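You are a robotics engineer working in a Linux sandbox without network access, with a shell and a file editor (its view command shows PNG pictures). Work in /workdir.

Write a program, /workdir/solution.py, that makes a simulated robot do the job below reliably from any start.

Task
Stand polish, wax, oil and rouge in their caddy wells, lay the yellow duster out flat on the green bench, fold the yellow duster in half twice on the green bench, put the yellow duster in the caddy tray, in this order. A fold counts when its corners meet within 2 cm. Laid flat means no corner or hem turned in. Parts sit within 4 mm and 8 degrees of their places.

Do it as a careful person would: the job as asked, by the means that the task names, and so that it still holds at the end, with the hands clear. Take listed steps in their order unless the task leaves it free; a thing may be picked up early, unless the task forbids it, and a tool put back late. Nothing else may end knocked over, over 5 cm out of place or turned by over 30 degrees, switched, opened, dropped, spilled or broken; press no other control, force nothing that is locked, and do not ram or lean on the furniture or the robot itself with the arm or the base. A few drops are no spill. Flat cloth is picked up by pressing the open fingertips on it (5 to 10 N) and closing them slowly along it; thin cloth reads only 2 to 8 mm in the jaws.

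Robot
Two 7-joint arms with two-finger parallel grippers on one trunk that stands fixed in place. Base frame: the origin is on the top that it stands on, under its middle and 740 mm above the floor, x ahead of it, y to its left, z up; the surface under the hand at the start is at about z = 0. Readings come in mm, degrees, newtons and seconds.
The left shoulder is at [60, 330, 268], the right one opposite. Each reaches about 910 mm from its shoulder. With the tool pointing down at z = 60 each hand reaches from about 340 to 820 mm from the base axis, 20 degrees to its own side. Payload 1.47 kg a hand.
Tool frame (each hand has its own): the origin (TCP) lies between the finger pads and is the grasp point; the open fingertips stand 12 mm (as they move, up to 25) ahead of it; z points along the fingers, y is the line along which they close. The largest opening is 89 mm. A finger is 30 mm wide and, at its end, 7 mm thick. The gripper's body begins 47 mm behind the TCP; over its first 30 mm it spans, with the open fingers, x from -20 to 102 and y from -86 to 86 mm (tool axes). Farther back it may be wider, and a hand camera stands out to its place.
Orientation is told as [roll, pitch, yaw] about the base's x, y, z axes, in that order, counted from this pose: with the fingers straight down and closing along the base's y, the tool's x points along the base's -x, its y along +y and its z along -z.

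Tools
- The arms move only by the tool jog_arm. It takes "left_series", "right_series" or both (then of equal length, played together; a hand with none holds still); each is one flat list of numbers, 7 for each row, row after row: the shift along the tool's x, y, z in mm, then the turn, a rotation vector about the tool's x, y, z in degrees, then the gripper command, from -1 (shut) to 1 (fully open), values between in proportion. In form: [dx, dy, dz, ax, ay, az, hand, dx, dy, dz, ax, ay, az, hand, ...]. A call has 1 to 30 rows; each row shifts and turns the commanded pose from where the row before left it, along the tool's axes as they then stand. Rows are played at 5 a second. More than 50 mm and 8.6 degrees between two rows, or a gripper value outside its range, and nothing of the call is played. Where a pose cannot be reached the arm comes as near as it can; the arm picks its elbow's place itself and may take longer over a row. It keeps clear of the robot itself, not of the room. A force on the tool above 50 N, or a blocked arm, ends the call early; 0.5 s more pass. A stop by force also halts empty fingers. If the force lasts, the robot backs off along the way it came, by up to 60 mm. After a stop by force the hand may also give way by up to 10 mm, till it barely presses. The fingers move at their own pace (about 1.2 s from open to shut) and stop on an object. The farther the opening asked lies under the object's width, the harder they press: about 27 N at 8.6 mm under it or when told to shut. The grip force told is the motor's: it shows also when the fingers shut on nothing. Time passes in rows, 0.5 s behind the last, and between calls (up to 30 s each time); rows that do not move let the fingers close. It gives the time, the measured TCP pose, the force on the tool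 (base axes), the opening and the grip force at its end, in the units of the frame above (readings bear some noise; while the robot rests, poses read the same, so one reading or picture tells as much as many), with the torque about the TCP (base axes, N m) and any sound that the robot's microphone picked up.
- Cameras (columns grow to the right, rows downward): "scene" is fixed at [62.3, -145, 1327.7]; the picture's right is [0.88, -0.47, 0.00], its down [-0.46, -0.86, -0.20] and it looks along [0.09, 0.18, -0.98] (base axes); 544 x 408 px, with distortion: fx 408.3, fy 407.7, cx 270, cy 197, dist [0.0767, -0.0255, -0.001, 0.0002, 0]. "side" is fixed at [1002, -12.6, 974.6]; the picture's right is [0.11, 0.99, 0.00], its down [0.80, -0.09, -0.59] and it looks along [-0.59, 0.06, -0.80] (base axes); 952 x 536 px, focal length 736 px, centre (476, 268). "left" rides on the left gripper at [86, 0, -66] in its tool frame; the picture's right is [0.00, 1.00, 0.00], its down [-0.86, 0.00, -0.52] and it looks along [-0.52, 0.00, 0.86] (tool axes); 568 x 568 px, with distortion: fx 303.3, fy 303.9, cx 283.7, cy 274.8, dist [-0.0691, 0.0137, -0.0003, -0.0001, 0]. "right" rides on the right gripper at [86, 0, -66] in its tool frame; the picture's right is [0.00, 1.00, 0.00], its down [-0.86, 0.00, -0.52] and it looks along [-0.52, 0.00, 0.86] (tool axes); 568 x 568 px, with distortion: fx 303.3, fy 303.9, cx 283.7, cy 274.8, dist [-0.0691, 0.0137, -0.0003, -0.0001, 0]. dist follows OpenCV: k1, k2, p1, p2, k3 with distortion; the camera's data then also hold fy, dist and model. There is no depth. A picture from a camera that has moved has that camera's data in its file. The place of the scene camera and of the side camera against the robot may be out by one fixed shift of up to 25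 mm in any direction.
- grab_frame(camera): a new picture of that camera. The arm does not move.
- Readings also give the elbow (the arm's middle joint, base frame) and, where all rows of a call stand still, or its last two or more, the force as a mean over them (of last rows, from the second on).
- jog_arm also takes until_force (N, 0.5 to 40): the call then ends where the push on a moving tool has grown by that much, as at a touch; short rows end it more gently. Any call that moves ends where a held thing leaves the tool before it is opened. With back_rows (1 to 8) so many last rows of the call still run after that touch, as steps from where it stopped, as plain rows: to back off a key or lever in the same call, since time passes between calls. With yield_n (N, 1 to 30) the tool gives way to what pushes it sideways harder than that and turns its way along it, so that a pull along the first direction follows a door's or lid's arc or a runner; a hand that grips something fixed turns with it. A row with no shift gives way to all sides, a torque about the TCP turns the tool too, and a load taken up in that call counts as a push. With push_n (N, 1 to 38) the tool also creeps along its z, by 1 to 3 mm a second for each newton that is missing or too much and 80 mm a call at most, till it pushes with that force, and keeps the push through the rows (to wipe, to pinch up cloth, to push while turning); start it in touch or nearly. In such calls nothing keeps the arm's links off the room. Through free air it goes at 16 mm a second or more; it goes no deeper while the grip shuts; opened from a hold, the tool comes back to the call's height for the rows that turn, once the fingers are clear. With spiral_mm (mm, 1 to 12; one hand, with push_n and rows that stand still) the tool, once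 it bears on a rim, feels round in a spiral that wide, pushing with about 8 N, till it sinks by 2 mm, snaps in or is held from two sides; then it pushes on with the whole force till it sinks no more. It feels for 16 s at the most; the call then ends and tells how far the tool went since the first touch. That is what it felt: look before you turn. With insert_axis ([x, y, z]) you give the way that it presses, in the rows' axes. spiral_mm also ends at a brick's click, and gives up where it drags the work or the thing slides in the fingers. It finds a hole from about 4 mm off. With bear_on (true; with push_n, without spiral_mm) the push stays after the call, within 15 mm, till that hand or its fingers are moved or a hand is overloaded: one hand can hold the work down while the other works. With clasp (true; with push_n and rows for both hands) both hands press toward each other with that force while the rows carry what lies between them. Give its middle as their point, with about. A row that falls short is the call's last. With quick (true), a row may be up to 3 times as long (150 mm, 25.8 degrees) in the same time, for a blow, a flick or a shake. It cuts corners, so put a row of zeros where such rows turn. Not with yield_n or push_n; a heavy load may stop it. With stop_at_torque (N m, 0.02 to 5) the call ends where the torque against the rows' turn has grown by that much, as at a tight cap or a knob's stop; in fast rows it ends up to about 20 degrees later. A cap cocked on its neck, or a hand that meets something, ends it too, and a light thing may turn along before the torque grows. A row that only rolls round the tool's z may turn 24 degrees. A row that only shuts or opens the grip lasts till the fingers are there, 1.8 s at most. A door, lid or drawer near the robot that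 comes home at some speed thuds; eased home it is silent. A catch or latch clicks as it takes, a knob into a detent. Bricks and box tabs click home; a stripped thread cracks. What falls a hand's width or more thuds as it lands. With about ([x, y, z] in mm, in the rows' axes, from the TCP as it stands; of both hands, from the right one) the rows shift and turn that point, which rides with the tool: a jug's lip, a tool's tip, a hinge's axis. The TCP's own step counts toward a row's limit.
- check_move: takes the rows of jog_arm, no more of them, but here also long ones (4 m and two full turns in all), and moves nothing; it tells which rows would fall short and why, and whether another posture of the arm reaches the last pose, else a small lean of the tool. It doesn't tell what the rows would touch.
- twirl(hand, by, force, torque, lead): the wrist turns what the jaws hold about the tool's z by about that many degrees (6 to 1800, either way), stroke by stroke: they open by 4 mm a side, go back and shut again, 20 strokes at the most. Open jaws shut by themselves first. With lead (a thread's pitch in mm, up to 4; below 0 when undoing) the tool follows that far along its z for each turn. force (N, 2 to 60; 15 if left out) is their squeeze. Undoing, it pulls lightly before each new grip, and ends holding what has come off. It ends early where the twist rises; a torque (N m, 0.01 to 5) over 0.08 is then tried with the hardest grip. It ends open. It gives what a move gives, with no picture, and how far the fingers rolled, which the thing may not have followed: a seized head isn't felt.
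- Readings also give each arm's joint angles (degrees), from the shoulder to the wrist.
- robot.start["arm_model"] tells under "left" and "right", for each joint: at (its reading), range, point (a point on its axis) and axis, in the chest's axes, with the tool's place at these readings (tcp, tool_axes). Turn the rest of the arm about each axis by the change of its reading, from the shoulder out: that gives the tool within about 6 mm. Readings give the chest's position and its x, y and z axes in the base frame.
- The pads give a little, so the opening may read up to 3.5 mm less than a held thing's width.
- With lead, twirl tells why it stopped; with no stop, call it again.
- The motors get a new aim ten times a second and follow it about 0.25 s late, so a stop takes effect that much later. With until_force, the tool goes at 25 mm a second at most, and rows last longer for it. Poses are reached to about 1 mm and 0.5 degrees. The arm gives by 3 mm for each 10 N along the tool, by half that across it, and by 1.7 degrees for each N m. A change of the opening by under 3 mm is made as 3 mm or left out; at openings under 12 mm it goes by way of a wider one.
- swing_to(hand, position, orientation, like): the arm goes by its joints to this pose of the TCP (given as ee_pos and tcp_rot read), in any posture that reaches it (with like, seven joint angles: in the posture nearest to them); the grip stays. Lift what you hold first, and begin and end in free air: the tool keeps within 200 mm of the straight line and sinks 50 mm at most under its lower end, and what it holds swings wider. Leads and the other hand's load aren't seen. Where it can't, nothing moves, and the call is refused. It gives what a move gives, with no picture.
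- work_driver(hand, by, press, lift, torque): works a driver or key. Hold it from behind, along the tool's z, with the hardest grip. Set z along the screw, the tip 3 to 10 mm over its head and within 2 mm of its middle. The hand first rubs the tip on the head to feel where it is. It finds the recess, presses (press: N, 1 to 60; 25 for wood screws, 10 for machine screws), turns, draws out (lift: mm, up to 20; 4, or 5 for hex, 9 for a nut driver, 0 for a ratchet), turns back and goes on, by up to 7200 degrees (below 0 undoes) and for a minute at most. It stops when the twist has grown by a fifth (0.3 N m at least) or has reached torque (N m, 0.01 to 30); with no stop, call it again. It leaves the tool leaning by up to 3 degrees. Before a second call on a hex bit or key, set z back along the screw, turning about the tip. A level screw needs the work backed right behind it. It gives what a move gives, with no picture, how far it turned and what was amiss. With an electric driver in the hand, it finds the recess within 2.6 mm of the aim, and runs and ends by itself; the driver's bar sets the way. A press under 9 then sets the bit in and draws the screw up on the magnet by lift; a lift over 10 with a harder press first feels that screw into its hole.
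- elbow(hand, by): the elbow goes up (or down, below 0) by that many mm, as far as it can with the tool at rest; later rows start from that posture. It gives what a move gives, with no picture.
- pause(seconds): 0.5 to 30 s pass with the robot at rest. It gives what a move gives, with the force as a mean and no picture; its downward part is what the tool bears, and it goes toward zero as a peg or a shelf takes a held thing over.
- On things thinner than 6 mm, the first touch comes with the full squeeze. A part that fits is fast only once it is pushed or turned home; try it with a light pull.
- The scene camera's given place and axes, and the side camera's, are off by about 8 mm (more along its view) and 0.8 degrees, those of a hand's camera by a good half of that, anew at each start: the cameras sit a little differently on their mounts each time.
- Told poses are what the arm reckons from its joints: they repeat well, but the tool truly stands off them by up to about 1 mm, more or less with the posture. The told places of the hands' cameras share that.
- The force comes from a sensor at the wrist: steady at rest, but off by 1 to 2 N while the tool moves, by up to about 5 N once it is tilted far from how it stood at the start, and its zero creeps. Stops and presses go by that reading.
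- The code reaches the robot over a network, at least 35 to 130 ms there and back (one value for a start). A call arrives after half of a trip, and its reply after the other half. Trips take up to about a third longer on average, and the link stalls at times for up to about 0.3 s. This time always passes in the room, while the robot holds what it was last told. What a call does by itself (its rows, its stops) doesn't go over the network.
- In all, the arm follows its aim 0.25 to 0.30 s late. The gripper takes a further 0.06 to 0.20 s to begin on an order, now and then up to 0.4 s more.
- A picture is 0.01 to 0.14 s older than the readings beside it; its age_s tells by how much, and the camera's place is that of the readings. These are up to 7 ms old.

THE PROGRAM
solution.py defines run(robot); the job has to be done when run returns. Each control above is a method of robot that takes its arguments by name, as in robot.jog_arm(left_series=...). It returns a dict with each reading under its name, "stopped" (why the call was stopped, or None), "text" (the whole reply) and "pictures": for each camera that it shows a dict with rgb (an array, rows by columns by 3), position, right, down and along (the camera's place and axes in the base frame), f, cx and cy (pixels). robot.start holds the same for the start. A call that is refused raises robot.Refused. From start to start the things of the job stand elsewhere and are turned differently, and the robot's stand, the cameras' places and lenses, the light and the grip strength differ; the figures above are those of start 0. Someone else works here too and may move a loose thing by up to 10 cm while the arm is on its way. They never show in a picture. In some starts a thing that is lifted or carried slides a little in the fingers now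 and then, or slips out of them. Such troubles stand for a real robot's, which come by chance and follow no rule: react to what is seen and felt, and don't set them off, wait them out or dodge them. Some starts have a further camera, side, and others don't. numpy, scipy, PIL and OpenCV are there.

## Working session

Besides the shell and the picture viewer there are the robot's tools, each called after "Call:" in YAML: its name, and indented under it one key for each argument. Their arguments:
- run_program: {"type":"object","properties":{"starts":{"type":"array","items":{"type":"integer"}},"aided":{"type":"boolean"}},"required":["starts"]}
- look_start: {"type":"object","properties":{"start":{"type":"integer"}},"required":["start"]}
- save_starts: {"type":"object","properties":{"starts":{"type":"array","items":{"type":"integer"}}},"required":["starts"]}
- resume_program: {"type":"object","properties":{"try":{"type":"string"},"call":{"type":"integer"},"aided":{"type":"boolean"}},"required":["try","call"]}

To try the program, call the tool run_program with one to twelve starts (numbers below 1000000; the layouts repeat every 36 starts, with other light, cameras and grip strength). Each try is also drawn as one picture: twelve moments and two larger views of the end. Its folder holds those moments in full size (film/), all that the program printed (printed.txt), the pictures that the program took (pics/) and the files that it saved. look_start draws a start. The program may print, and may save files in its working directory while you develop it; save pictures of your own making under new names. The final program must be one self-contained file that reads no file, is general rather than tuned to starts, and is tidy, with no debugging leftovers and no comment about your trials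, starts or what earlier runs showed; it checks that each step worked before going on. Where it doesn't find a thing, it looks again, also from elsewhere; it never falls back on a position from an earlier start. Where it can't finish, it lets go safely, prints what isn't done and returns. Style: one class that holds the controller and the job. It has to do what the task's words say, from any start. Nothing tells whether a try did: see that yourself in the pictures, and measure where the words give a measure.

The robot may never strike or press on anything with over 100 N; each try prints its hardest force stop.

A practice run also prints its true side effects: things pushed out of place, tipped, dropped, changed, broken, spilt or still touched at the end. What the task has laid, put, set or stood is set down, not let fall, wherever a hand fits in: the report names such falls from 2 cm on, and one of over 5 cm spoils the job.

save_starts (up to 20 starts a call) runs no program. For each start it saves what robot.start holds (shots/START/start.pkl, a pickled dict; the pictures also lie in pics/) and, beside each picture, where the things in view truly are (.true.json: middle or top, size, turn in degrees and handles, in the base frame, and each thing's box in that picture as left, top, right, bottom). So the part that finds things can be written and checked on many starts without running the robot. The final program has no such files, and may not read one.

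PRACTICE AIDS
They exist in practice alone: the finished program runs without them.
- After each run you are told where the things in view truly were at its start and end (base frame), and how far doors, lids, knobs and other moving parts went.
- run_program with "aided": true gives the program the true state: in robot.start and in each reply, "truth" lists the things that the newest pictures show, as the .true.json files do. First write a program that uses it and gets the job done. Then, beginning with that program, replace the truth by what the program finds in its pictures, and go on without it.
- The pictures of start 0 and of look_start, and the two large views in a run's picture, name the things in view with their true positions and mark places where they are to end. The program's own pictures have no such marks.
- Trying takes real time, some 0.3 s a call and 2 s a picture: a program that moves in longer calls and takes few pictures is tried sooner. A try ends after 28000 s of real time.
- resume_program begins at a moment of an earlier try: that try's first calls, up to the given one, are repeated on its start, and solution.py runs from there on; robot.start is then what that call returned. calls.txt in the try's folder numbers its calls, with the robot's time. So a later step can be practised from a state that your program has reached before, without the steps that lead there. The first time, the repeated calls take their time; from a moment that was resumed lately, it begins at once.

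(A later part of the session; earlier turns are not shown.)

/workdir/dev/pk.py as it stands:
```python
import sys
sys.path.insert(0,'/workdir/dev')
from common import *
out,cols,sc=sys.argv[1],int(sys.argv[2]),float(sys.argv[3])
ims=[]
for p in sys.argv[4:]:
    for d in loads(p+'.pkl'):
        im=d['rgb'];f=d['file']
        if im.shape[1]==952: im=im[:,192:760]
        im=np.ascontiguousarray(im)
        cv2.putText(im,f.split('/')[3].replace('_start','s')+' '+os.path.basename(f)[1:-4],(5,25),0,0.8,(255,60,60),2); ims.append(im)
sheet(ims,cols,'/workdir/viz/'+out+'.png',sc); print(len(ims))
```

```bash
cd /workdir; for s in runs/021_*; do echo == $s; grep -E "VARIANT|snap|TRUE (fold|stow)|folded|pinched|FLAT|CYCLE" $s/log.txt | awk '/FLAT/{f=1} /VARIANT/{print; f=0} f{print}' | cut -c1-260; done | head -150
```

```text
== runs/021_start39
[109 234s 357r] VARIANT {'ahead': 14, 'w1': 50, 'in2': 22, 'inset': 10, 'finish': 0}
[260 472s 902r] VARIANT {'ahead': 46, 'w1': 50, 'in2': 22, 'inset': 10, 'finish': 1}
[402 664s 1195r] VARIANT {'ahead': 14, 'w1': 60, 'in2': 13, 'inset': 4, 'finish': 0}
[542 854s 1469r] VARIANT {'ahead': 30, 'w1': 50, 'in2': 13, 'inset': 4, 'finish': 1}
[684 1047s 1743r] VARIANT {'ahead': 30, 'w1': 50, 'in2': 22, 'inset': 10, 'finish': 1}
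[827 1239s 2018r] VARIANT {'ahead': 30, 'w1': 50, 'in2': 22, 'inset': 4, 'finish': 0}
[970 1438s 2289r] VARIANT {'ahead': 14, 'w1': 60, 'in2': 13, 'inset': 10, 'finish': 1}
[1112 1626s 2535r] VARIANT {'ahead': 46, 'w1': 50, 'in2': 22, 'inset': 10, 'finish': 0}
[1254 1812s 2788r] VARIANT {'ahead': 14, 'w1': 50, 'in2': 22, 'inset': 4, 'finish': 1}
[1394 2000s 3044r] VARIANT {'ahead': 30, 'w1': 60, 'in2': 22, 'inset': 4, 'finish': 0}
[1538 2197s 3307r] VARIANT {'ahead': 14, 'w1': 60, 'in2': 13, 'inset': 4, 'finish': 1}
== runs/021_start40
[108 252s 394r] VARIANT {'ahead': 14, 'w1': 50, 'in2': 13, 'inset': 10, 'finish': 0}
[457 1002s 2769r] VARIANT {'ahead': 14, 'w1': 60, 'in2': 13, 'inset': 4, 'finish': 1}
== runs/021_start41
[91 219s 357r] VARIANT {'ahead': 30, 'w1': 50, 'in2': 22, 'inset': 4, 'finish': 0}
[186 434s 1084r] FLAT
[191 457s 1160r] pinched [['left', [577.2, -135.0, 26.3], [0.2, 2.1, 8.1], 6.3], ['right', [271.6, -143.7, 26.1], [-3.2, -2.7, 20.8], 2.4]]
[192 458s 1165r] CYCLE HITCH stopped in row 1 (left hand): the held thing left the tool; the commanded pose is now the measured one
[196 464s 1183r] VARIANT {'ahead': 14, 'w1': 50, 'in2': 22, 'inset': 10, 'finish': 1}
[266 632s 1673r] FLAT
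[272 651s 1719r] pinched [['left', [578.9, -131.2, 26.2], [-0.3, 1.5, 9.7], 6.3], ['right', [272.3, -131.6, 26.2], [0.3, -0.6, 8.3], 2.4]]
[275 655s 1735r] snap hung1 [[586, -203, 31], [582, -189, 26], [246, -184, 30], [251, -214, 35]] 195.0 0.1
[280 668s 1771r] TRUE fold1 [[591, -141, 2], [589, -142, 1], [251, -139, 1], [255, -142, 1]] 12.0 51.0 max 340.0
[280 668s 1771r] folded [[252.6, -142.1], [590.4, -142.0], [589.0, 22.3], [252.5, 24.8]] excess [-0.7, 2.0, 6.5, 7.8] blunt 5.0 wavy 3.8
[286 684s 1824r] pinched [['left', [425.4, -2.2, 26.5], [-2.6, 1.9, 20.5], 4.5], ['right', [427.3, -117.5, 27.2], [0.7, -0.2, 17.8], 4.8]]
[288 685s 1833r] snap lifted2 [[570, -140, 2], [569, -141, 1], [276, -141, 1], [281, -144, 1]] 43.0 0.4
[290 689s 1870r] snap hung2 [[287, -139, 30], [280, -138, 25], [275, -138, 25], [271, -139, 34]] 198.0 0.1
[295 703s 1932r] TRUE fold2 [[392, -142, 2], [383, -139, 2], [378, -140, 3], [381, -142, 4]] 18.0 26.0 max 14.2
[295 703s 1932r] folded [[379.2, -141.1], [548.8, -144.2], [549.3, 24.2], [380.2, 25.2]] excess [1.3, 3.3, 4.1, 4.7] blunt 2.9 wavy 2.3
[300 715s 1972r] pinched [['left', [486.3, 5.2, 27.7], [1.3, -0.7, 20.6], 7.5], ['right', [487.7, -126.9, 29.5], [4.4, 1.6, 20.5], 12.0]]
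[302 716s 1981r] snap lifted3 [[375, -139, 2], [367, -135, 2], [364, -133, 3], [379, -137, 5]] 48.0 0.2
[305 724s 2025r] snap hung3 [[388, 240, 63], [383, 240, 72], [384, 246, 69], [376, 237, 94]] 207.0 0.1
[309 736s 2065r] TRUE stowed [[392, 237, 15], [363, 228, 15], [356, 237, 16], [369, 230, 28]] 48.0 22.0 max 36.0
[309 736s 2065r] folded [[361.4, 224.5], [491.3, 229.5], [480.6, 389.2], [350.0, 399.4]] excess [-35.0, -34.0, -4.9, 10.3] blunt 9.3 wavy 11.4
[309 736s 2065r] CYCLE HITCH the duster's corners do not meet
[311 739s 2068r] VARIANT {'ahead': 14, 'w1': 50, 'in2': 22, 'inset': 10, 'finish': 0}
== runs/021_start42
[138 292s 434r] VARIANT {'ahead': 14, 'w1': 60, 'in2': 22, 'inset': 4, 'finish': 0}
[301 681s 1540r] FLAT
[307 700s 1590r] pinched [['left', [577.7, -86.6, 26.1], [-1.8, -0.2, 10.1], 2.8], ['right', [274.2, -81.4, 28.4], [2.5, -1.9, 9.0], 6.0]]
[310 705s 1611r] snap hung1 [[572, -213, 27], [250, -198, 43], [245, -191, 27], [577, -201, 24]] 191.0 0.1
[315 718s 1645r] TRUE fold1 [[571, -94, 5], [242, -76, 3], [241, -86, 1], [577, -90, 2]] 29.0 50.0 max 336.0
[315 718s 1646r] folded [[246.0, -85.9], [577.7, -92.2], [576.0, 75.5], [242.2, 58.9]] excess [-20.1, 2.7, 1.8, 4.2] blunt 5.6 wavy 9.8
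[320 738s 1709r] pinched [['left', [414.7, 43.2, 27.1], [-1.6, 3.9, 19.4], 8.8], ['right', [417.0, -64.7, 27.3], [0.1, -1.4, 19.0], 12.8]]
[322 739s 1716r] snap lifted2 [[544, -85, 5], [276, -69, 3], [274, -80, 1], [555, -78, 3]] 51.0 0.4
[324 742s 1737r] snap hung2 [[288, -92, 45], [279, -50, 41], [281, -39, 19], [289, -54, 18]] 205.0 0.1
[329 756s 1780r] TRUE fold2 [[411, -99, 1], [386, -56, 5], [370, -44, 2], [372, -59, 1]] 31.0 28.0 max 68.6
[329 756s 1780r] folded [[369.9, -94.3], [554.6, -104.7], [565.7, 90.2], [381.0, 100.7]] excess [20.0, 20.0, 30.2, 30.2] blunt inf wavy inf
[329 756s 1780r] CYCLE HITCH the duster's corners do not meet
[331 759s 1784r] VARIANT {'ahead': 14, 'w1': 50, 'in2': 13, 'inset': 10, 'finish': 1}
[439 1004s 2410r] VARIANT {'ahead': 30, 'w1': 50, 'in2': 22, 'inset': 10, 'finish': 1}
[485 1098s 2621r] VARIANT {'ahead': 14, 'w1': 60, 'in2': 13, 'inset': 4, 'finish': 1}
[579 1299s 3098r] FLAT
[585 1318s 3143r] pinched [['left', [578.2, -84.6, 25.9], [-2.1, 1.3, 10.1], 2.8], ['right', [273.5, -78.0, 26.3], [0.9, 0.3, 7.5], 2.4]]
[588 1322s 3158r] snap hung1 [[591, -174, 36], [587, -169, 50], [262, -160, 31], [258, -173, 28]] 192.0 0.1
[593 1335s 3185r] TRUE fold1 [[593, -86, 1], [578, -54, 1], [261, -86, 1], [259, -96, 2]] 22.0 51.0 max 334.2
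[593 1335s 3185r] folded [[259.8, -94.1], [595.2, -85.9], [594.6, 69.2], [251.8, 71.5]] excess [-9.9, 0.8, 5.5, 12.7] blunt 7.6 wavy 6.6
[600 1353s 3238r] pinched [['left', [429.4, 54.4, 26.4], [0.8, 0.4, 20.0], 3.6], ['right', [432.3, -72.8, 27.7], [0.2, -0.8, 18.7], 12.4]]
[602 1354s 3247r] snap lifted2 [[554, -93, 1], [548, -56, 1], [289, -75, 1], [287, -80, 2]] 50.0 0.4
[604 1357s 3267r] snap hung2 [[277, -97, 44], [264, -50, 37], [260, -61, 28], [256, -71, 35]] 205.0 0.1
[609 1370s 3306r] TRUE fold2 [[407, -99, 2], [386, -64, 5], [384, -68, 9], [385, -77, 9]] 25.0 28.0 max 40.9
[609 1370s 3307r] folded [[383.8, -74.0], [551.6, -90.6], [560.9, 69.5], [396.6, 93.3]] excess [-4.7, 1.1, 2.8, 3.6] blunt 4.4 wavy 20.2
[615 1382s 3344r] pinched [['left', [505.7, 55.5, 25.1], [5.0, 0.6, 23.2], 17.2], ['right', [498.5, -69.4, 28.9], [4.9, -0.5, 22.4], 11.2]]
[617 1382s 3351r] snap lifted3 [[401, -97, 3], [378, -59, 6], [376, -60, 9], [377, -66, 9]] 50.0 0.2
[620 1390s 3401r] snap hung3 [[386, 271, 85], [392, 306, 74], [391, 310, 72], [382, 310, 74]] 212.0 0.1
[624 1402s 3450r] TRUE stowed [[409, 254, 16], [367, 290, 21], [357, 293, 22], [356, 291, 24]] 54.0 24.0 max 65.3
[624 1402s 3450r] folded [[355.7, 311.7], [499.3, 285.2], [500.4, 444.8], [362.9, 454.4]] excess [-27.2, -22.2, -19.0, -5.4] blunt 4.2 wavy 44.1
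[624 1402s 3450r] CYCLE HITCH the duster's corners do not meet
== runs/021_start44
[109 248s 406r] VARIANT {'ahead': 30, 'w1': 50, 'in2': 13, 'inset': 4, 'finish': 0}
[253 560s 1439r] FLAT
[259 579s 1484r] pinched [['left', [577.8, -83.6, 26.5], [0.5, 0.6, 8.3], 2.3], ['right', [270.0, -74.7, 26.2], [-1.8, -0.9, 12.5], 2.3]]
[262 583s 1500r] snap hung1 [[252, -193, 29], [585, -203, 30], [591, -212, 36], [257, -216, 31]] 196.0 0.1
[267 597s 1536r] TRUE fold1 [[248, -94, 1], [583, -93, 1], [588, -92, 4], [253, -97, 1]] 11.0 53.0 max 340.0
[267 597s 1536r] folded [[250.0, -94.3], [586.4, -92.5], [586.9, 72.0], [250.9, 71.3]] excess [-0.5, 0.5, 6.0, 6.4] blunt 2.8 wavy 4.5
[273 611s 1574r] pinched [['left', [423.5, 55.3, 26.7], [-1.9, 1.2, 18.9], 5.1], ['right', [421.9, -78.1, 27.8], [-2.9, -0.1, 19.4], 10.9]]
[275 612s 1582r] snap lifted2 [[281, -97, 1], [564, -91, 1], [565, -90, 5], [292, -101, 3]] 46.0 0.4
[277 616s 1606r] snap hung2 [[273, -95, 27], [278, -90, 27], [287, -90, 31], [260, -102, 47]] 197.0 0.1
[281 628s 1658r] TRUE fold2 [[379, -96, 2], [383, -91, 1], [394, -93, 1], [398, -103, 5]] 24.0 27.0 max 20.5
[281 628s 1658r] folded [[381.0, -98.9], [554.6, -96.7], [550.2, 69.3], [380.7, 71.9]] excess [1.1, 4.5, 5.8, 8.6] blunt 8.2 wavy 8.1
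[287 642s 1695r] pinched [['left', [497.0, 47.1, 28.0], [6.0, -3.4, 23.3], 11.7], ['right', [499.9, -78.4, 29.1], [5.0, 3.5, 22.2], 9.0]]
[289 642s 1702r] snap lifted3 [[379, -106, 3], [380, -99, 1], [387, -99, 1], [399, -109, 5]] 44.0 0.2
[292 650s 1744r] snap hung3 [[394, 293, 70], [396, 291, 68], [415, 282, 69], [371, 299, 87]] 209.0 0.1
[296 662s 1791r] TRUE stowed [[360, 273, 15], [385, 265, 18], [422, 271, 15], [380, 263, 18]] 43.0 24.0 max 62.0
[296 662s 1791r] folded [[368.5, 270.3], [518.8, 271.3], [495.1, 443.0], [341.9, 418.8]] excess [-14.7, -14.1, -9.9, 8.4] blunt 6.9 wavy 11.8
[296 662s 1791r] VARIANT {'ahead': 30, 'w1': 50, 'in2': 22, 'inset': 10, 'finish': 1}
== runs/021_start48
[91 195s 314r] VARIANT {'ahead': 14, 'w1': 50, 'in2': 22, 'inset': 4, 'finish': 1}
[433 972s 2631r] VARIANT {'ahead': 46, 'w1': 50, 'in2': 22, 'inset': 4, 'finish': 1}
== runs/021_start50
[106 238s 357r] VARIANT {'ahead': 46, 'w1': 50, 'in2': 22, 'inset': 4, 'finish': 1}
[386 870s 2358r] FLAT
[392 889s 2397r] pinched [['left', [583.2, -134.6, 26.1], [1.1, 0.8, 8.6], 2.8], ['right', [273.5, -129.4, 26.4], [-4.0, -3.6, 19.6], 2.5]]
[395 892s 2409r] snap hung1 [[586, -197, 34], [260, -217, 39], [247, -188, 30], [581, -197, 29]] 196.0 0.1
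[400 905s 2435r] TRUE fold1 [[587, -144, 2], [264, -136, 21], [247, -140, 4], [584, -145, 1]] 21.0 53.0 max 340.0
[400 905s 2435r] folded [[245.7, -135.6], [586.9, -146.2], [588.1, 20.2], [250.8, 20.7]] excess [-8.7, 1.4, 7.3, 11.4] blunt 4.0 wavy 9.5
[406 925s 2503r] pinched [['left', [423.7, -6.7, 26.3], [0.8, -2.9, 18.5], 4.5], ['right', [421.7, -114.9, 27.7], [-1.3, 0.7, 17.8], 4.8]]
[408 925s 2512r] snap lifted2 [[563, -145, 2], [300, -141, 23], [277, -146, 4], [562, -145, 1]] 49.0 0.4
[410 929s 2536r] snap hung2 [[290, -148, 39], [252, -146, 57], [265, -144, 30], [284, -140, 30]] 200.0 0.1
[415 943s 2597r] TRUE fold2 [[397, -150, 1], [407, -143, 28], [379, -146, 8], [380, -139, 5]] 32.0 28.0 max 35.7
[415 943s 2597r] folded [[379.1, -144.0], [556.5, -145.4], [550.3, 19.0], [380.0, 15.2]] excess [-5.8, -0.5, 5.3, 12.4] blunt 7.8 wavy 7.6
[421 956s 2635r] pinched [['left', [498.9, -2.2, 27.5], [6.6, -0.1, 27.0], 4.8], ['right', [502.9, -130.7, 29.8], [4.7, 0.7, 23.5], 12.0]]
[421 956s 2635r] CYCLE HITCH the left hand has no proper hold of the duster
[425 968s 2675r] VARIANT {'ahead': 14, 'w1': 50, 'in2': 13, 'inset': 10, 'finish': 1}
== runs/021_start55
[143 325s 534r] VARIANT {'ahead': 30, 'w1': 50, 'in2': 22, 'inset': 4, 'finish': 0}
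[472 1068s 2605r] VARIANT {'ahead': 46, 'w1': 60, 'in2': 22, 'inset': 10, 'finish': 0}
== runs/021_start58
[104 231s 342r] VARIANT {'ahead': 14, 'w1': 50, 'in2': 13, 'inset': 10, 'finish': 0}
[323 718s 1847r] FLAT
[328 735s 1889r] pinched [['left', [578.7, -133.7, 26.7], [0.6, -0.3, 8.1], 2.8], ['right', [270.1, -130.3, 26.3], [-1.5, 0.7, 13.2], 2.5]]
[331 738s 1902r] snap hung1 [[254, -178, 34], [265, -226, 48], [586, -208, 35], [579, -178, 34]] 196.0 0.1
[335 750s 1929r] TRUE fold1 [[259, -110, 1], [271, -136, 13], [591, -144, 5], [588, -141, 1]] 21.0 51.0 max 333.8
[335 750s 1930r] folded [[257.7, -142.0], [592.8, -143.1], [594.5, 23.3], [257.2, 24.3]] excess [1.2, 1.4, 5.0, 7.3] blunt 10.6 wavy 7.5
[341 764s 1970r] pinched [['left', [429.4, 6.2, 26.8], [-1.7, 0.9, 20.5], 3.6], ['right', [433.3, -126.5, 27.7], [2.6, 0.1, 18.4], 3.9]]
[342 765s 1975r] CYCLE HITCH the left hand has no proper hold of the duster
[346 770s 1990r] VARIANT {'ahead': 30, 'w1': 50, 'in2': 13, 'inset': 10, 'finish': 1}
[564 1254s 3379r] FLAT
[570 1278s 3458r] pinched [['left', [574.7, -132.8, 26.8], [-0.4, -0.2, 8.3], 2.5], ['right', [268.9, -134.5, 26.5], [0.7, 1.0, 3.6], 2.8]]
[573 1281s 3474r] snap hung1 [[249, -212, 34], [566, -216, 37], [586, -199, 36], [259, -174, 30]] 195.0 0.1
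[578 1293s 3509r] TRUE fold1 [[251, -146, 3], [564, -139, 21], [591, -134, 6], [257, -144, 1]] 21.0 52.0 max 340.2
[578 1293s 3509r] folded [[252.7, -144.4], [592.0, -141.4], [592.9, 20.1], [253.6, 22.0]] excess [-3.5, 1.4, 9.2, 9.3] blunt 8.0 wavy 7.4
[583 1306s 3552r] pinched [['left', [427.3, 4.2, 26.7], [-1.4, -0.9, 18.9], 3.9], ['right', [428.3, -127.8, 27.3], [0.0, -0.4, 20.0], 3.9]]
[585 1307s 3558r] snap lifted2 [[278, -148, 3], [531, -131, 21], [564, -127, 7], [283, -146, 1]] 50.0 0.4
[587 1310s 3584r] snap hung2 [[248, -135, 37], [296, -135, 67], [277, -121, 32], [278, -138, 35]] 203.0 0.1
[592 1323s 3625r] TRUE fold2 [[383, -151, 3], [436, -130, 1], [385, -133, 1], [384, -150, 1]] 23.0 26.0 max 57.0
[592 1323s 3626r] folded [[383.7, -150.0], [554.6, -149.3], [550.7, 13.6], [380.6, 18.2]] excess [-2.1, 3.2, 5.2, 5.9] blunt 3.0 wavy 2.8
[597 1333s 3668r] pinched [['left', [489.5, -6.5, 28.7], [2.7, 0.7, 21.4], 11.5], ['right', [493.5, -132.7, 29.6], [3.7, 2.8, 18.9], 8.4]]
[598 1334s 3674r] CYCLE HITCH the left hand has no proper hold of the duster
== runs/021_start65
[128 280s 497r] VARIANT {'ahead': 46, 'w1': 50, 'in2': 13, 'inset': 4, 'finish': 0}
[194 431s 1068r] FLAT
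[200 449s 1117r] pinched [['left', [582.3, -80.4, 26.1], [-0.4, 1.2, 9.6], 2.8], ['right', [271.7, -82.2, 26.3], [0.5, -2.8, 9.4], 2.4]]
[203 452s 1138r] snap hung1 [[586, -212, 28], [256, -205, 35], [243, -213, 35], [576, -225, 28]] 195.0 0.1
[208 466s 1178r] TRUE fold1 [[595, -88, 2], [263, -85, 10], [256, -89, 16], [588, -92, 14]] 17.0 50.0 max 339.3
[208 466s 1178r] folded [[252.6, -90.2], [594.4, -92.6], [594.9, 70.9], [260.3, 77.2]] excess [-1.6, 2.6, 4.6, 11.8] blunt 7.8 wavy 7.3
[213 479s 1223r] pinched [['left', [432.7, 57.2, 26.6], [-0.3, 0.8, 18.5], 3.5], ['right', [431.0, -75.4, 28.0], [2.2, -1.2, 18.7], 10.5]]
[215 480s 1230r] snap lifted2 [[572, -90, 3], [286, -76, 10], [282, -77, 14], [550, -99, 11]] 44.0 0.4
[217 484s 1257r] snap hung2 [[263, -85, 26], [248, -81, 34], [247, -76, 34], [280, -94, 45]] 200.0 0.1
[221 496s 1310r] TRUE fold2 [[384, -86, 1], [388, -81, 13], [384, -74, 8], [421, -80, 1]] 40.0 26.0 max 38.1
[221 496s 1310r] folded [[384.8, -85.4], [555.7, -88.5], [554.0, 74.3], [386.9, 67.4]] excess [-12.1, -2.2, 2.2, 5.9] blunt 5.5 wavy 7.8
[226 506s 1346r] pinched [['left', [498.9, 55.2, 27.9], [2.5, -0.3, 21.7], 10.8], ['right', [501.4, -68.7, 28.8], [4.3, 3.7, 27.1], 5.9]]
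[227 507s 1352r] CYCLE HITCH the right hand has no proper hold of the duster
[231 513s 1378r] VARIANT {'ahead': 46, 'w1': 50, 'in2': 13, 'inset': 10, 'finish': 1}
[354 801s 2322r] VARIANT {'ahead': 46, 'w1': 60, 'in2': 22, 'inset': 4, 'finish': 1}
[407 910s 2605r] FLAT
[413 930s 2652r] pinched [['left', [582.2, -82.5, 26.1], [-2.0, 1.5, 9.5], 2.8], ['right', [273.3, -79.0, 26.2], [0.3, 0.3, 7.5], 2.8]]
[416 933s 2668r] snap hung1 [[253, -193, 30], [260, -185, 31], [588, -188, 28], [578, -195, 31]] 194.0 0.1
```

```bash
cd /workdir; ls runs/021_start41/*.pkl | tail -14; python3 dev/pk.py a 4 0.75 '021_start41/p2[6-9]*' '021_start41/p30*'; cat dev/common.py | head -60
```

```text
runs/021_start41/p234_left_look.pkl
runs/021_start41/p242_left_hauled.pkl
runs/021_start41/p256_left_look.pkl
runs/021_start41/p266_left_hauled.pkl
runs/021_start41/p275_side_hung1.pkl
runs/021_start41/p280_left_fold1.pkl
runs/021_start41/p288_right_lifted2.pkl
runs/021_start41/p290_side_hung2.pkl
runs/021_start41/p295_left_fold2.pkl
runs/021_start41/p302_right_lifted3.pkl
runs/021_start41/p305_side_hung3.pkl
runs/021_start41/p309_left_stowed.pkl
runs/021_start41/p314_left_look.pkl
runs/021_start41/p316_left_look.pkl
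9
import pickle, json, glob, os, numpy as np, cv2
from PIL import Image
def start(i): return pickle.load(open(f'/workdir/shots/{i}/start.pkl','rb'))
def truth(i):
    T={}
    for f in glob.glob(f'/workdir/shots/{i}/pics/*.true.json'):
        for t in json.load(open(f))['things']: T[t['name']]=t
    return T
def sheet(ims,cols,path,scale=1.0):
    ims=[cv2.resize(i,None,fx=scale,fy=scale,interpolation=cv2.INTER_AREA if scale<1 else cv2.INTER_CUBIC) for i in ims]
    h=max(i.shape[0] for i in ims); w=max(i.shape[1] for i in ims)
    rows=(len(ims)+cols-1)//cols
    S=np.zeros((rows*h,cols*w,3),np.uint8)
    for k,i in enumerate(ims):
        if i.ndim==2: i=np.dstack([i]*3)
        S[k//cols*h:k//cols*h+i.shape[0],k%cols*w:k%cols*w+i.shape[1]]=i
    Image.fromarray(S).save(path)
from scipy.spatial.transform import Rotation
DOWN=np.diag([-1.,1,-1])
def rot(v): return Rotation.from_rotvec(np.asarray(v,float),degrees=True).as_matrix()
def project(p,P):
    C=np.array([p['right'],p['down'],p['along']]); q=(P-p['position'])@C.T
    x=q[...,0]/q[...,2];y=q[...,1]/q[...,2]
    d=p.get('dist'); 
    if d is None: d=[0]*5
    r=x*x+y*y;k=1+r*(d[0]+r*(d[1]+r*d[4]))
    u=x*k+2*d[2]*x*y+d[3]*(r+2*x*x);v=y*k+d[2]*(r+2*y*y)+2*d[3]*x*y
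    return np.stack([p['f']*u+p['cx'],p.get('fy',p['f'])*v+p['cy']],-1)
def ortho(p,x0,x1,y0,y1,z,res=1.0):
    X,Y=np.meshgrid(np.arange(x0,x1,res),np.arange(y0,y1,res),indexing='ij')
    uv=project(p,np.stack([X,Y,X*0+z],-1)).astype(np.float32)
    return cv2.remap(p['rgb'],uv[...,0],uv[...,1],cv2.INTER_CUBIC)
def load(f):
    d=pickle.load(open(f,'rb')); d['rgb']=cv2.imdecode(np.frombuffer(d['rgb'],np.uint8),1)[...,::-1].copy(); d['file']=f
    d['T']={t['name']:t for t in d['truth'] or []}
    return d
def loads(pat): return [load(f) for f in sorted(glob.glob('/workdir/runs/'+pat))]
```

View /workdir/viz/a.png

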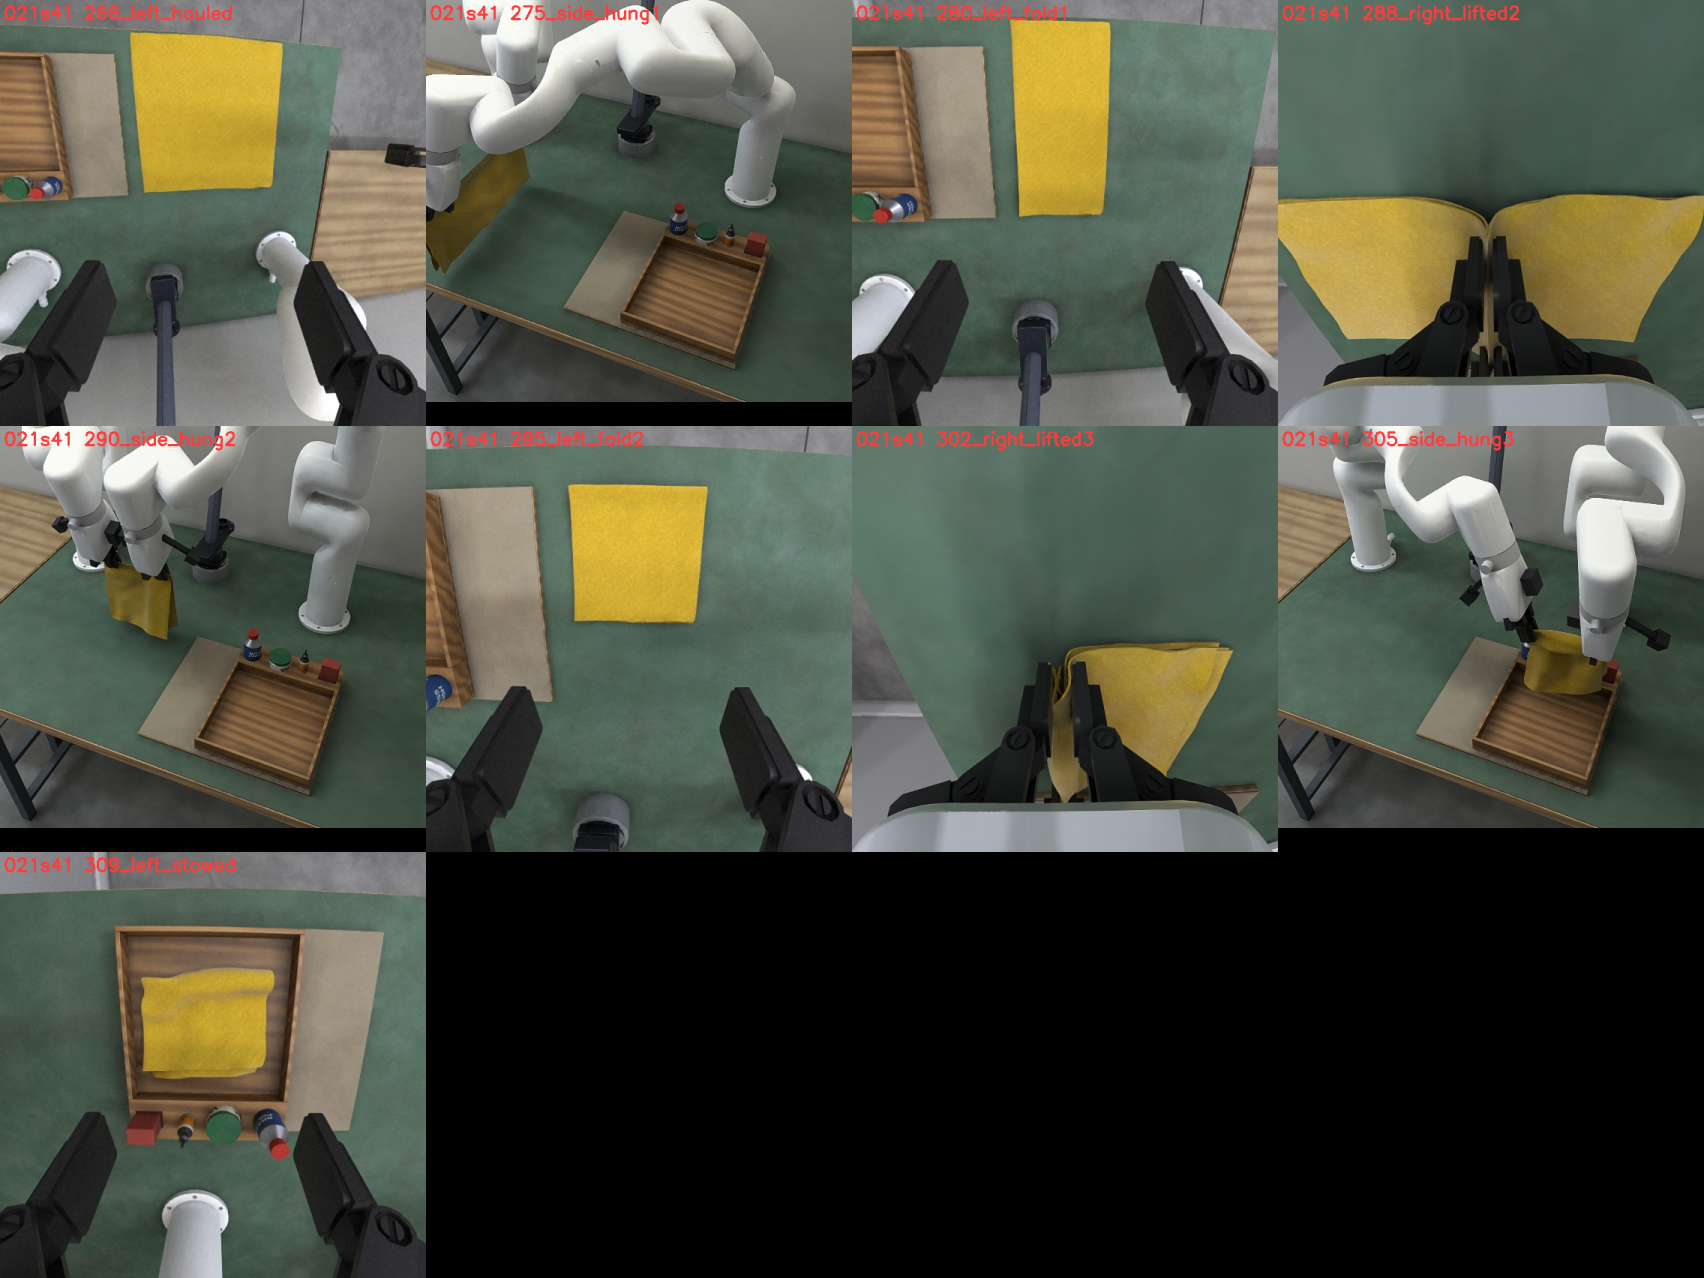

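```bash
cd /workdir; MAX=1900 python3 dev/seq.py 021 48 50 55 58 66 70
```

```text
== 48 bench@91/314r 
  Va14w50i22i4f1 |94:l21 D p4 |107:l32 n69w54 p6/7 s216 |123:l27 |132:h28 f55w44 p7/2 s375 |145:l36 |153:h41 |161:h42 n104w44 p8/7 s282 |176:l71 |186:h73 n89w54 p3/2 s304 |202:l82 n85w54 p3/3 s309O |218:l71 |226:h100[1,18,1,2] n89w54 p3/3 s304O |241:l71 |249:h100[5,1,1,1] f90w54 p3/8 H(stopped in row 1 (right hand): the held thin) |261:l94 |269:h99[4,1,1,1] f90w54 p3/2 s300O |282:l76 |290:h100[4,1,1,1] f90w54 p8/8 H(stopped in row 1 (right hand): the held thin) |300:l98[4,1,1,1] |308:h100[4,1,1,1] f89w54 p3/3 s298O |321:l76 |329:h100[5,1,1,1] f89w54 p2/3 s300O |342:l81 |350:h100[4,1,1,1] f89w54 p3/8 H(stopped in row 1 (right hand): the held thin) |362:l94 |370:h96 n88w54 p3/3 s309O |385:l72 |395:h100[1,14,1,1] n89w54 p4/2 s294O |411:l71 |420:h100[5,1,1,1] f90w44 p2/2 s302O H(the duster would not lie flat) 
  Va46w50i22i4f1 |435:l76 |443:h100[5,1,1,1] f89w54 p2/2 s232O |456:l76 |464:h100[6,1,1,1] f90w54 p2/2 s235O |477:l79 |485:h100[6,1,1,1] f89w54 p2/2 s234O |498:l76 |506:h100[6,1,1,1] f90w54 p2/2 s233O |519:l77 |527:h100[7,1,1,1] f90w54 p2/2 s235O |540:l79 |548:h100[7,1,1,1] f90w54 p2/2 s232O |561:l77 |569:h100[6,1,1,1] f90w54 p2/2 s234O |582:l76 |590:h100[6,1,1,1] f90w44 p6/8 H(stopped in row 1 (right hand): the held thin) |602:l90 |610:h96 n89w44 p2/2 s241O |624:l73 |632:h100[1,13,1,1] n90w44 p2/2 s231O |648:l72 |656:h100[5,1,1,3] f89w54 p2/2 s238O |669:l76 |677:h100[5,1,1,1] f89w54 p2/2 s233O |690:l81 |698:h100[6,1,1,1] f89w44 p6/7 s238O |711:l76 |719:h100[6,1,1,1] f90w54 p2/2 s235O |732:l76 |740:h100[6,1,1,1] f90w54 p2/2 s233O |753:l76 |761:h100[6,1,1,1] f90w44 p2/7 s236O H(the duster would not lie flat)
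== 50 bench@106/357r 
  Va46w50i22i4f1 |108:l23 D p3 |120:l21 n86w44 p7/7 s200 |135:l36 f68w54 p4/10 s227 |149:l28 f84w54 p5/4 s167 |163:l36 |172:h59 |181:h66 n44w54 p8/2 s279 |194:l65 |202:h67 n88w44 p2/2 s233 |216:l85 |224:h89 n89w54 p3/2 s222 |240:l69 |249:h69 n90w54 p4/3 s302 |264:l69 |275:h72 n93w54 p3/3 s221 |291:l70 n90w54 p6/3 s306 |305:l69 |313:h69 n94w44 p2/3 s300 |328:l77 |338:h78 n93w54 p2/2 s230O |354:l72 |364:h99[1,22,1,9] FINISH p2/3 s240O |378:l76 |386:h100[1,21,1,7] FLAT p3/2 |400:F1(3,24) p4/5 |415:F2(35) p5/12 H(l) H(let_go stopped in row 4 (left hand): the hel) 
  Va14w50i13i10f1 |428:l26 n48w44 p6/5 s191 |442:l38 |450:h39 n124w44 p7/8 s259 |463:l36 |471:h43 f88w44 p2/5 s171 |485:l53 f17w54 p11/8 s283 |499:l81 |507:h82 n89w44 p3/2 s296O |521:l73 |529:h99[1,1,10,1] n89w54 p3/2 s310O |543:l72 |552:h100[3,13,1,6] f89w44 p7/2 s307O |565:l82 |574:h99[2,13,1,7] n0w44 p2/4 s299O |588:l73 |596:h100[1,1,6,1] f89w44 p2/2 s302O |609:l81 |617:h100[1,1,4,1] n0w44 p2/2 s302O |631:l73 |639:h100[2,11,1,1] f90w54 p3/3 s304O |652:l77 |660:h100[2,11,1,2] n0w44 p6/2 s307O |674:l72 |682:h100[1,1,7,1] f90w54 p3/3 s305O |695:l80 |703:h99[1,1,5,1] n0w54 p3/3 s309O |717:l79 |725:h100[4,11,1,1] n0w54 p7/3 s302O |739:l75 |747:h100[1,1,6,1] f90w54 p9/2 H(stopped in row 1 (left hand): the held thing) H(the duster would not lie flat)
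== 55 bench@143/534r 
  Va30w50i22i4f0 |145:l23 D p8 |157:l38 n110w54 p10/3 s329 |170:l47 |178:h66 f81w44 p7/8 s330 |192:l56 |200:h69 |208:h70 n121w44 p3/3 s295 |222:l88 |232:h88 f90w44 p8/3 s275O |246:l65 |254:h100[1,1,1,1] f90w44 p3/2 s269O |267:l80 |275:h99[1,1,1,1] f90w44 p2/2 s267O |288:l80 |296:h100[1,1,1,1] f90w44 p2/8 H(stopped in row 1 (right hand): the held thin) |308:l93 |316:h96 f96w44 p3/2 s277O |329:l76 |337:h97[1,1,1,1] f90w44 p2/2 s269O |350:l76 |358:h100[1,1,1,1] f90w44 p2/8 H(stopped in row 1 (right hand): the held thin) |370:l93 |378:h95 f95w54 p3/8 H(stopped in row 1 (right hand): the held thin) |390:l89 |398:h96 f94w54 p2/3 s266O |411:l77 |419:h97[1,1,1,1] f90w54 p5/8 H(stopped in row 1 (right hand): the held thin) |431:l91 |439:h97[1,1,1,1] f93w54 p6/8 H(stopped in row 1 (right hand): the held thin) |451:l86 |459:h96 f93w54 p5/3 s268O H(the duster would not lie flat) 
  Va46w60i22i10f0 |474:l73 |482:h98[1,1,1,1] f89w44 p2/3 s236O |495:l80 |503:h99[1,1,1,1] f90w44 p2/3 s236O |516:l80 |524:h99[1,1,1,1] f90w54 p2/2 s235O |537:l80 |545:h98[1,1,1,1] f89w44 p3/2 s236O |558:l79 |566:h97[1,1,1,1] f89w54 p3/9 H(stopped in row 1 (right hand): the held thin) |578:l90 |586:h97[1,1,1,1] f95w44 p2/2 s223 |599:l86 |607:h93 f95w54 p2/3 s222 |620:l83 |628:h92 f95w54 p2/6 H(stopped in row 1 (right hand): the held thin) |640:l85 |648:h91 f98w44 p8/2 H(stopped in row 1 (left hand): the held thing) |660:l87 f90w54 p3/4 s248O |673:l60 |681:h100[1,1,1,-1] |689:h97[1,1,1,1] f90w44 p2/2 s234O |702:l77 |710:h100[1,1,1,1] f90w54 p2/2 s233O |723:l77 |731:h99[1,1,1,1] f90w54 p2/2 s234O |744:l76 |752:h99[1,1,1,1] f90w44 p2/2 s234O |765:l80 |773:h100[1,1,1,1] f90w54 p2/2 s235O |786:l80 |794:h100[1,1,1,1] f90w54 p2/2 s233O H(the duster would not lie flat)
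== 58 bench@104/342r 
  Va14w50i13i10f0 |106:l22 n60w44 p7/3 s278 |121:l46 |130:h53 n139w44 p2/12 s272 |143:l61 |151:h61 n97w54 p3/14 s180 |164:l66 |173:h69 f94w54 p9/2 s290 |186:l80 |194:h85 n70w44 p6/8 s274O |209:l62 |217:h89 n0w44 p2/2 s290O |231:l73 |239:h100[1,1,11,1] f89w54 p8/3 H(stopped in row 1 (left hand): the held thing) |251:l91 |259:h98[1,1,10,1] f88w54 p2/3 s294O |272:l67 |280:h89 f87w44 p3/2 s302O |293:l82 |301:h100[1,1,15,1] n0w44 p3/2 s298O |315:l73 |323:h100[3,12,6,5] FLAT p3/2 |335:F1(5,31) p4/4 H(l) 
  Va30w50i13i10f1 |348:l42 n-1w54 p4/7 s308 |362:l40 |370:h41 n89w44 p2/7 s306 |383:l48 |391:h46 n75w44 p3/3 s315 |405:l38 |413:h38 n73w54 p3/15 s316 |427:l45 |435:h60 f76w44 p2/2 s307 |448:l89 |457:h95 n2w44 p2/2 s268O |471:l73 |479:h100[2,15,1,4] n0w44 p2/2 s271O |493:l79 |501:h99[1,1,11,1] FINISH p3/3 s273O |514:l65 |522:h91 f91w54 p8/2 H(stopped in row 1 (left hand): the held thing) |534:l89 n89w54 p4/3 s275O |547:l65 |556:h99[2,19,1,6] |564:h98[2,19,1,7] FLAT p2/3 |578:F1(6,31) p4/4 |592:F2(57) p12/8 H(l)
== 66 bench@136/435r 
  Va30w50i13i10f1 |138:l21 D p6 |151:l39 |159:h44 n81w54 p2/3 s171 |173:l55 n90w54 p11/7 s191 |187:l57 |196:h57 n90w54 p5/3 s211 |212:l69 n84w44 p6/3 s197 |228:l67 n91w54 p8/3 s222 |244:l66 n85w54 p5/2 s198 |259:l68 n90w54 p8/3 s217 |274:l65 n88w44 p10/2 s194 |290:l68 n82w44 p8/3 s222 |304:l64 |312:h63 n88w44 p12/2 s200 |328:l80 |338:h79 n90w44 p7/2 s261O |354:l71 |363:h100[1,1,1,1] FINISH p3/3 s276O |377:l80 |385:h99[1,1,1,1] FLAT p2/2 |399:F1(4,6) p4/12 |413:F2(32) p6/12 H(l) 
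  Va14w60i13i4f0 |427:l24 D p8 |440:l37 n91w54 p11/8 s263 |456:l35 |464:h37 n92w44 p7/0 H(r) |474:l36 n102w54 p4/2 s202 |487:l29 |495:h32 n62w44 H(stopped in row 1 (right hand): the held thin) |505:l32 n61w44 p2/2 s292 |519:l83 |527:h88 n87w44 p7/4 s300O |543:l70 |551:h98[1,14,4,1] n90w44 p2/2 s298O |566:l71 |574:h100[1,1,1,9] FLAT p4/3 |588:F1(22,37) p4/8 |604:F2(69) p6/16 H(l) H(let_go stopped in row 4 (left hand): the hel)
== 70 bench@131/474r 
  Va46w60i22i10f0 |134:l21 D p5 |147:l30 n66w44 p4/6 s177 |163:l58 |171:h77 |179:h77 f111w54 p7/2 s228O |192:l77 |200:h99[4,1,1,4] FLAT p2/2 |214:F1(7,7) p4/4 |229:F2(54) p8/12 |244:ST(116) H(the duster's corners do not meet) 
  Va46w60i22i4f0 |249:l19 |251:l19
```

```bash
cd /workdir; for s in 65 66 70; do echo == $s; grep -E "VARIANT|snap|TRUE (fold|stow)|pinched|FLAT|CYCLE" runs/021_start$s/log.txt | awk '/FLAT/{f=1} /VARIANT/{f=0} f{print}' | cut -c1-200; done | tail -48; python3 dev/pk.py a 6 0.56 '021_start44/p27[5-9]*' '021_start44/p2[89]*_[lrs]*[fhs][oiut]*' '021_start66/p40[5-9]*' '021_start66/p41*' '021_start70/p2[23]*' '021_start70/p24[0-5]*'
```

```text
[227 507s 1352r] CYCLE HITCH the right hand has no proper hold of the duster
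[407 910s 2605r] FLAT
[413 930s 2652r] pinched [['left', [582.2, -82.5, 26.1], [-2.0, 1.5, 9.5], 2.8], ['right', [273.3, -79.0, 26.2], [0.3, 0.3, 7.5], 2.8]]
[416 933s 2668r] snap hung1 [[253, -193, 30], [260, -185, 31], [588, -188, 28], [578, -195, 31]] 194.0 0.1
[421 947s 2696r] TRUE fold1 [[248, -95, 7], [253, -90, 1], [590, -90, 1], [585, -96, 1]] 15.0 50.0 max 342.1
[426 961s 2742r] pinched [['left', [425.8, 46.5, 26.6], [-0.4, -1.3, 19.9], 4.9], ['right', [421.3, -68.0, 27.4], [-3.1, 0.8, 17.6], 11.2]]
[428 962s 2750r] snap lifted2 [[276, -93, 8], [278, -88, 1], [562, -82, 1], [550, -90, 1]] 46.0 0.4
[430 965s 2775r] snap hung2 [[269, -92, 36], [274, -79, 31], [278, -78, 28], [271, -87, 48]] 199.0 0.1
[434 977s 2825r] TRUE fold2 [[385, -95, 9], [385, -87, 1], [385, -83, 1], [423, -89, 11]] 27.0 27.0 max 39.7
[439 987s 2857r] pinched [['left', [503.3, 60.3, 27.6], [6.1, 0.3, 24.4], 6.3], ['right', [503.9, -73.8, 28.8], [4.7, -1.1, 22.6], 8.4]]
[441 988s 2863r] snap lifted3 [[383, -98, 9], [383, -90, 1], [382, -87, 1], [420, -91, 11]] 53.0 0.2
[444 995s 2907r] snap hung3 [[383, 298, 72], [391, 304, 74], [392, 303, 67], [395, 299, 82]] 215.0 0.1
[448 1007s 2957r] TRUE stowed [[358, 255, 15], [389, 278, 16], [374, 274, 15], [445, 296, 15]] 45.0 24.0 max 96.2
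== 66
[385 851s 2204r] FLAT
[391 866s 2236r] pinched [['left', [578.4, -84.6, 26.6], [-0.6, 0.6, 8.7], 2.4], ['right', [269.1, -79.7, 26.2], [0.5, 0.3, 6.5], 2.4]]
[394 869s 2254r] snap hung1 [[586, -210, 33], [580, -210, 30], [250, -199, 31], [257, -204, 34]] 195.0 0.1
[399 883s 2294r] TRUE fold1 [[590, -93, 6], [587, -92, 3], [252, -90, 1], [257, -94, 1]] 14.0 52.0 max 338.1
[404 897s 2338r] pinched [['left', [426.1, 56.0, 26.6], [-0.8, -0.2, 19.4], 4.1], ['right', [421.7, -78.6, 28.0], [-3.4, 0.6, 19.5], 11.6]]
[406 898s 2345r] snap lifted2 [[565, -90, 6], [562, -89, 4], [289, -102, 1], [295, -104, 2]] 47.0 0.4
[408 901s 2362r] snap hung2 [[277, -83, 29], [280, -70, 27], [271, -89, 28], [268, -94, 43]] 199.0 0.1
[413 915s 2399r] TRUE fold2 [[394, -83, 1], [383, -68, 1], [381, -93, 3], [395, -98, 1]] 21.0 28.0 max 32.3
[419 927s 2430r] pinched [['left', [486.5, 49.3, 28.4], [1.1, -2.6, 20.8], 6.4], ['right', [492.9, -78.5, 29.6], [4.5, 1.3, 20.3], 12.5]]
[420 928s 2435r] CYCLE HITCH the left hand has no proper hold of the duster
[574 1286s 3443r] FLAT
[580 1305s 3485r] pinched [['left', [576.0, -77.7, 26.5], [-0.9, 1.6, 9.7], 3.6], ['right', [271.2, -81.7, 26.7], [1.3, 1.0, 9.0], 2.8]]
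[583 1309s 3500r] snap hung1 [[588, -206, 45], [589, -203, 27], [256, -222, 11], [258, -205, 43]] 192.0 0.1
[588 1322s 3538r] TRUE fold1 [[584, -75, 1], [587, -97, 1], [249, -110, 1], [249, -73, 1]] 21.0 55.0 max 338.9
[595 1338s 3593r] pinched [['left', [419.9, 53.8, 27.0], [1.7, -1.7, 17.6], 4.1], ['right', [420.2, -87.2, 27.4], [0.4, 0.3, 18.5], 7.6]]
[597 1339s 3598r] snap lifted2 [[559, -74, 2], [539, -107, 1], [282, -118, 1], [278, -80, 1]] 52.0 0.5
[599 1342s 3621r] snap hung2 [[280, -75, 30], [298, -111, 59], [247, -119, 47], [264, -75, 31]] 205.0 0.1
[604 1355s 3673r] TRUE fold2 [[387, -75, 1], [451, -96, 3], [392, -119, 1], [384, -77, 2]] 37.0 27.0 max 69.6
[610 1366s 3720r] pinched [['left', [498.1, 55.6, 27.9], [7.4, 0.6, 26.9], 5.6], ['right', [500.0, -92.8, 25.9], [5.9, -0.9, 22.9], 15.5]]
[610 1366s 3720r] CYCLE HITCH the left hand has no proper hold of the duster
== 70
[200 456s 1048r] FLAT
[206 476s 1102r] pinched [['left', [578.1, -75.1, 25.4], [-0.1, 0.8, 8.5], 2.4], ['right', [269.9, -76.1, 26.0], [0.4, -1.2, 10.0], 2.4]]
[209 480s 1125r] snap hung1 [[249, -193, 29], [578, -183, 27], [587, -177, 31], [255, -188, 27]] 191.0 0.1
[214 493s 1168r] TRUE fold1 [[248, -97, 3], [584, -95, 2], [589, -89, 1], [254, -93, 1]] 16.0 50.0 max 341.1
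[220 509s 1218r] pinched [['left', [417.6, 41.9, 26.1], [-3.4, -1.3, 17.3], 3.5], ['right', [423.2, -71.0, 27.1], [1.5, 1.2, 19.1], 4.4]]
[222 510s 1227r] snap lifted2 [[275, -89, 2], [544, -107, 2], [561, -97, 1], [281, -86, 1]] 49.0 0.4
[224 513s 1253r] snap hung2 [[257, -76, 36], [282, -104, 48], [278, -96, 28], [267, -69, 31]] 202.0 0.1
[229 526s 1303r] TRUE fold2 [[382, -85, 5], [414, -119, 1], [384, -102, 1], [382, -75, 2]] 22.0 28.0 max 54.4
[235 538s 1350r] pinched [['left', [491.2, 46.0, 27.6], [4.0, -1.5, 18.9], 8.4], ['right', [490.9, -80.2, 29.1], [3.2, 0.2, 20.6], 11.7]]
[237 539s 1359r] snap lifted3 [[387, -87, 4], [417, -117, 2], [392, -105, 1], [388, -78, 2]] 48.0 0.2
[240 547s 1414r] snap hung3 [[353, 296, 84], [370, 283, 93], [370, 283, 80], [358, 302, 82]] 210.0 0.1
[244 560s 1469r] TRUE stowed [[363, 279, 16], [479, 282, 15], [376, 286, 25], [370, 290, 16]] 58.0 19.0 max 116.0
[244 560s 1469r] CYCLE HITCH the duster's corners do not meet
16
```

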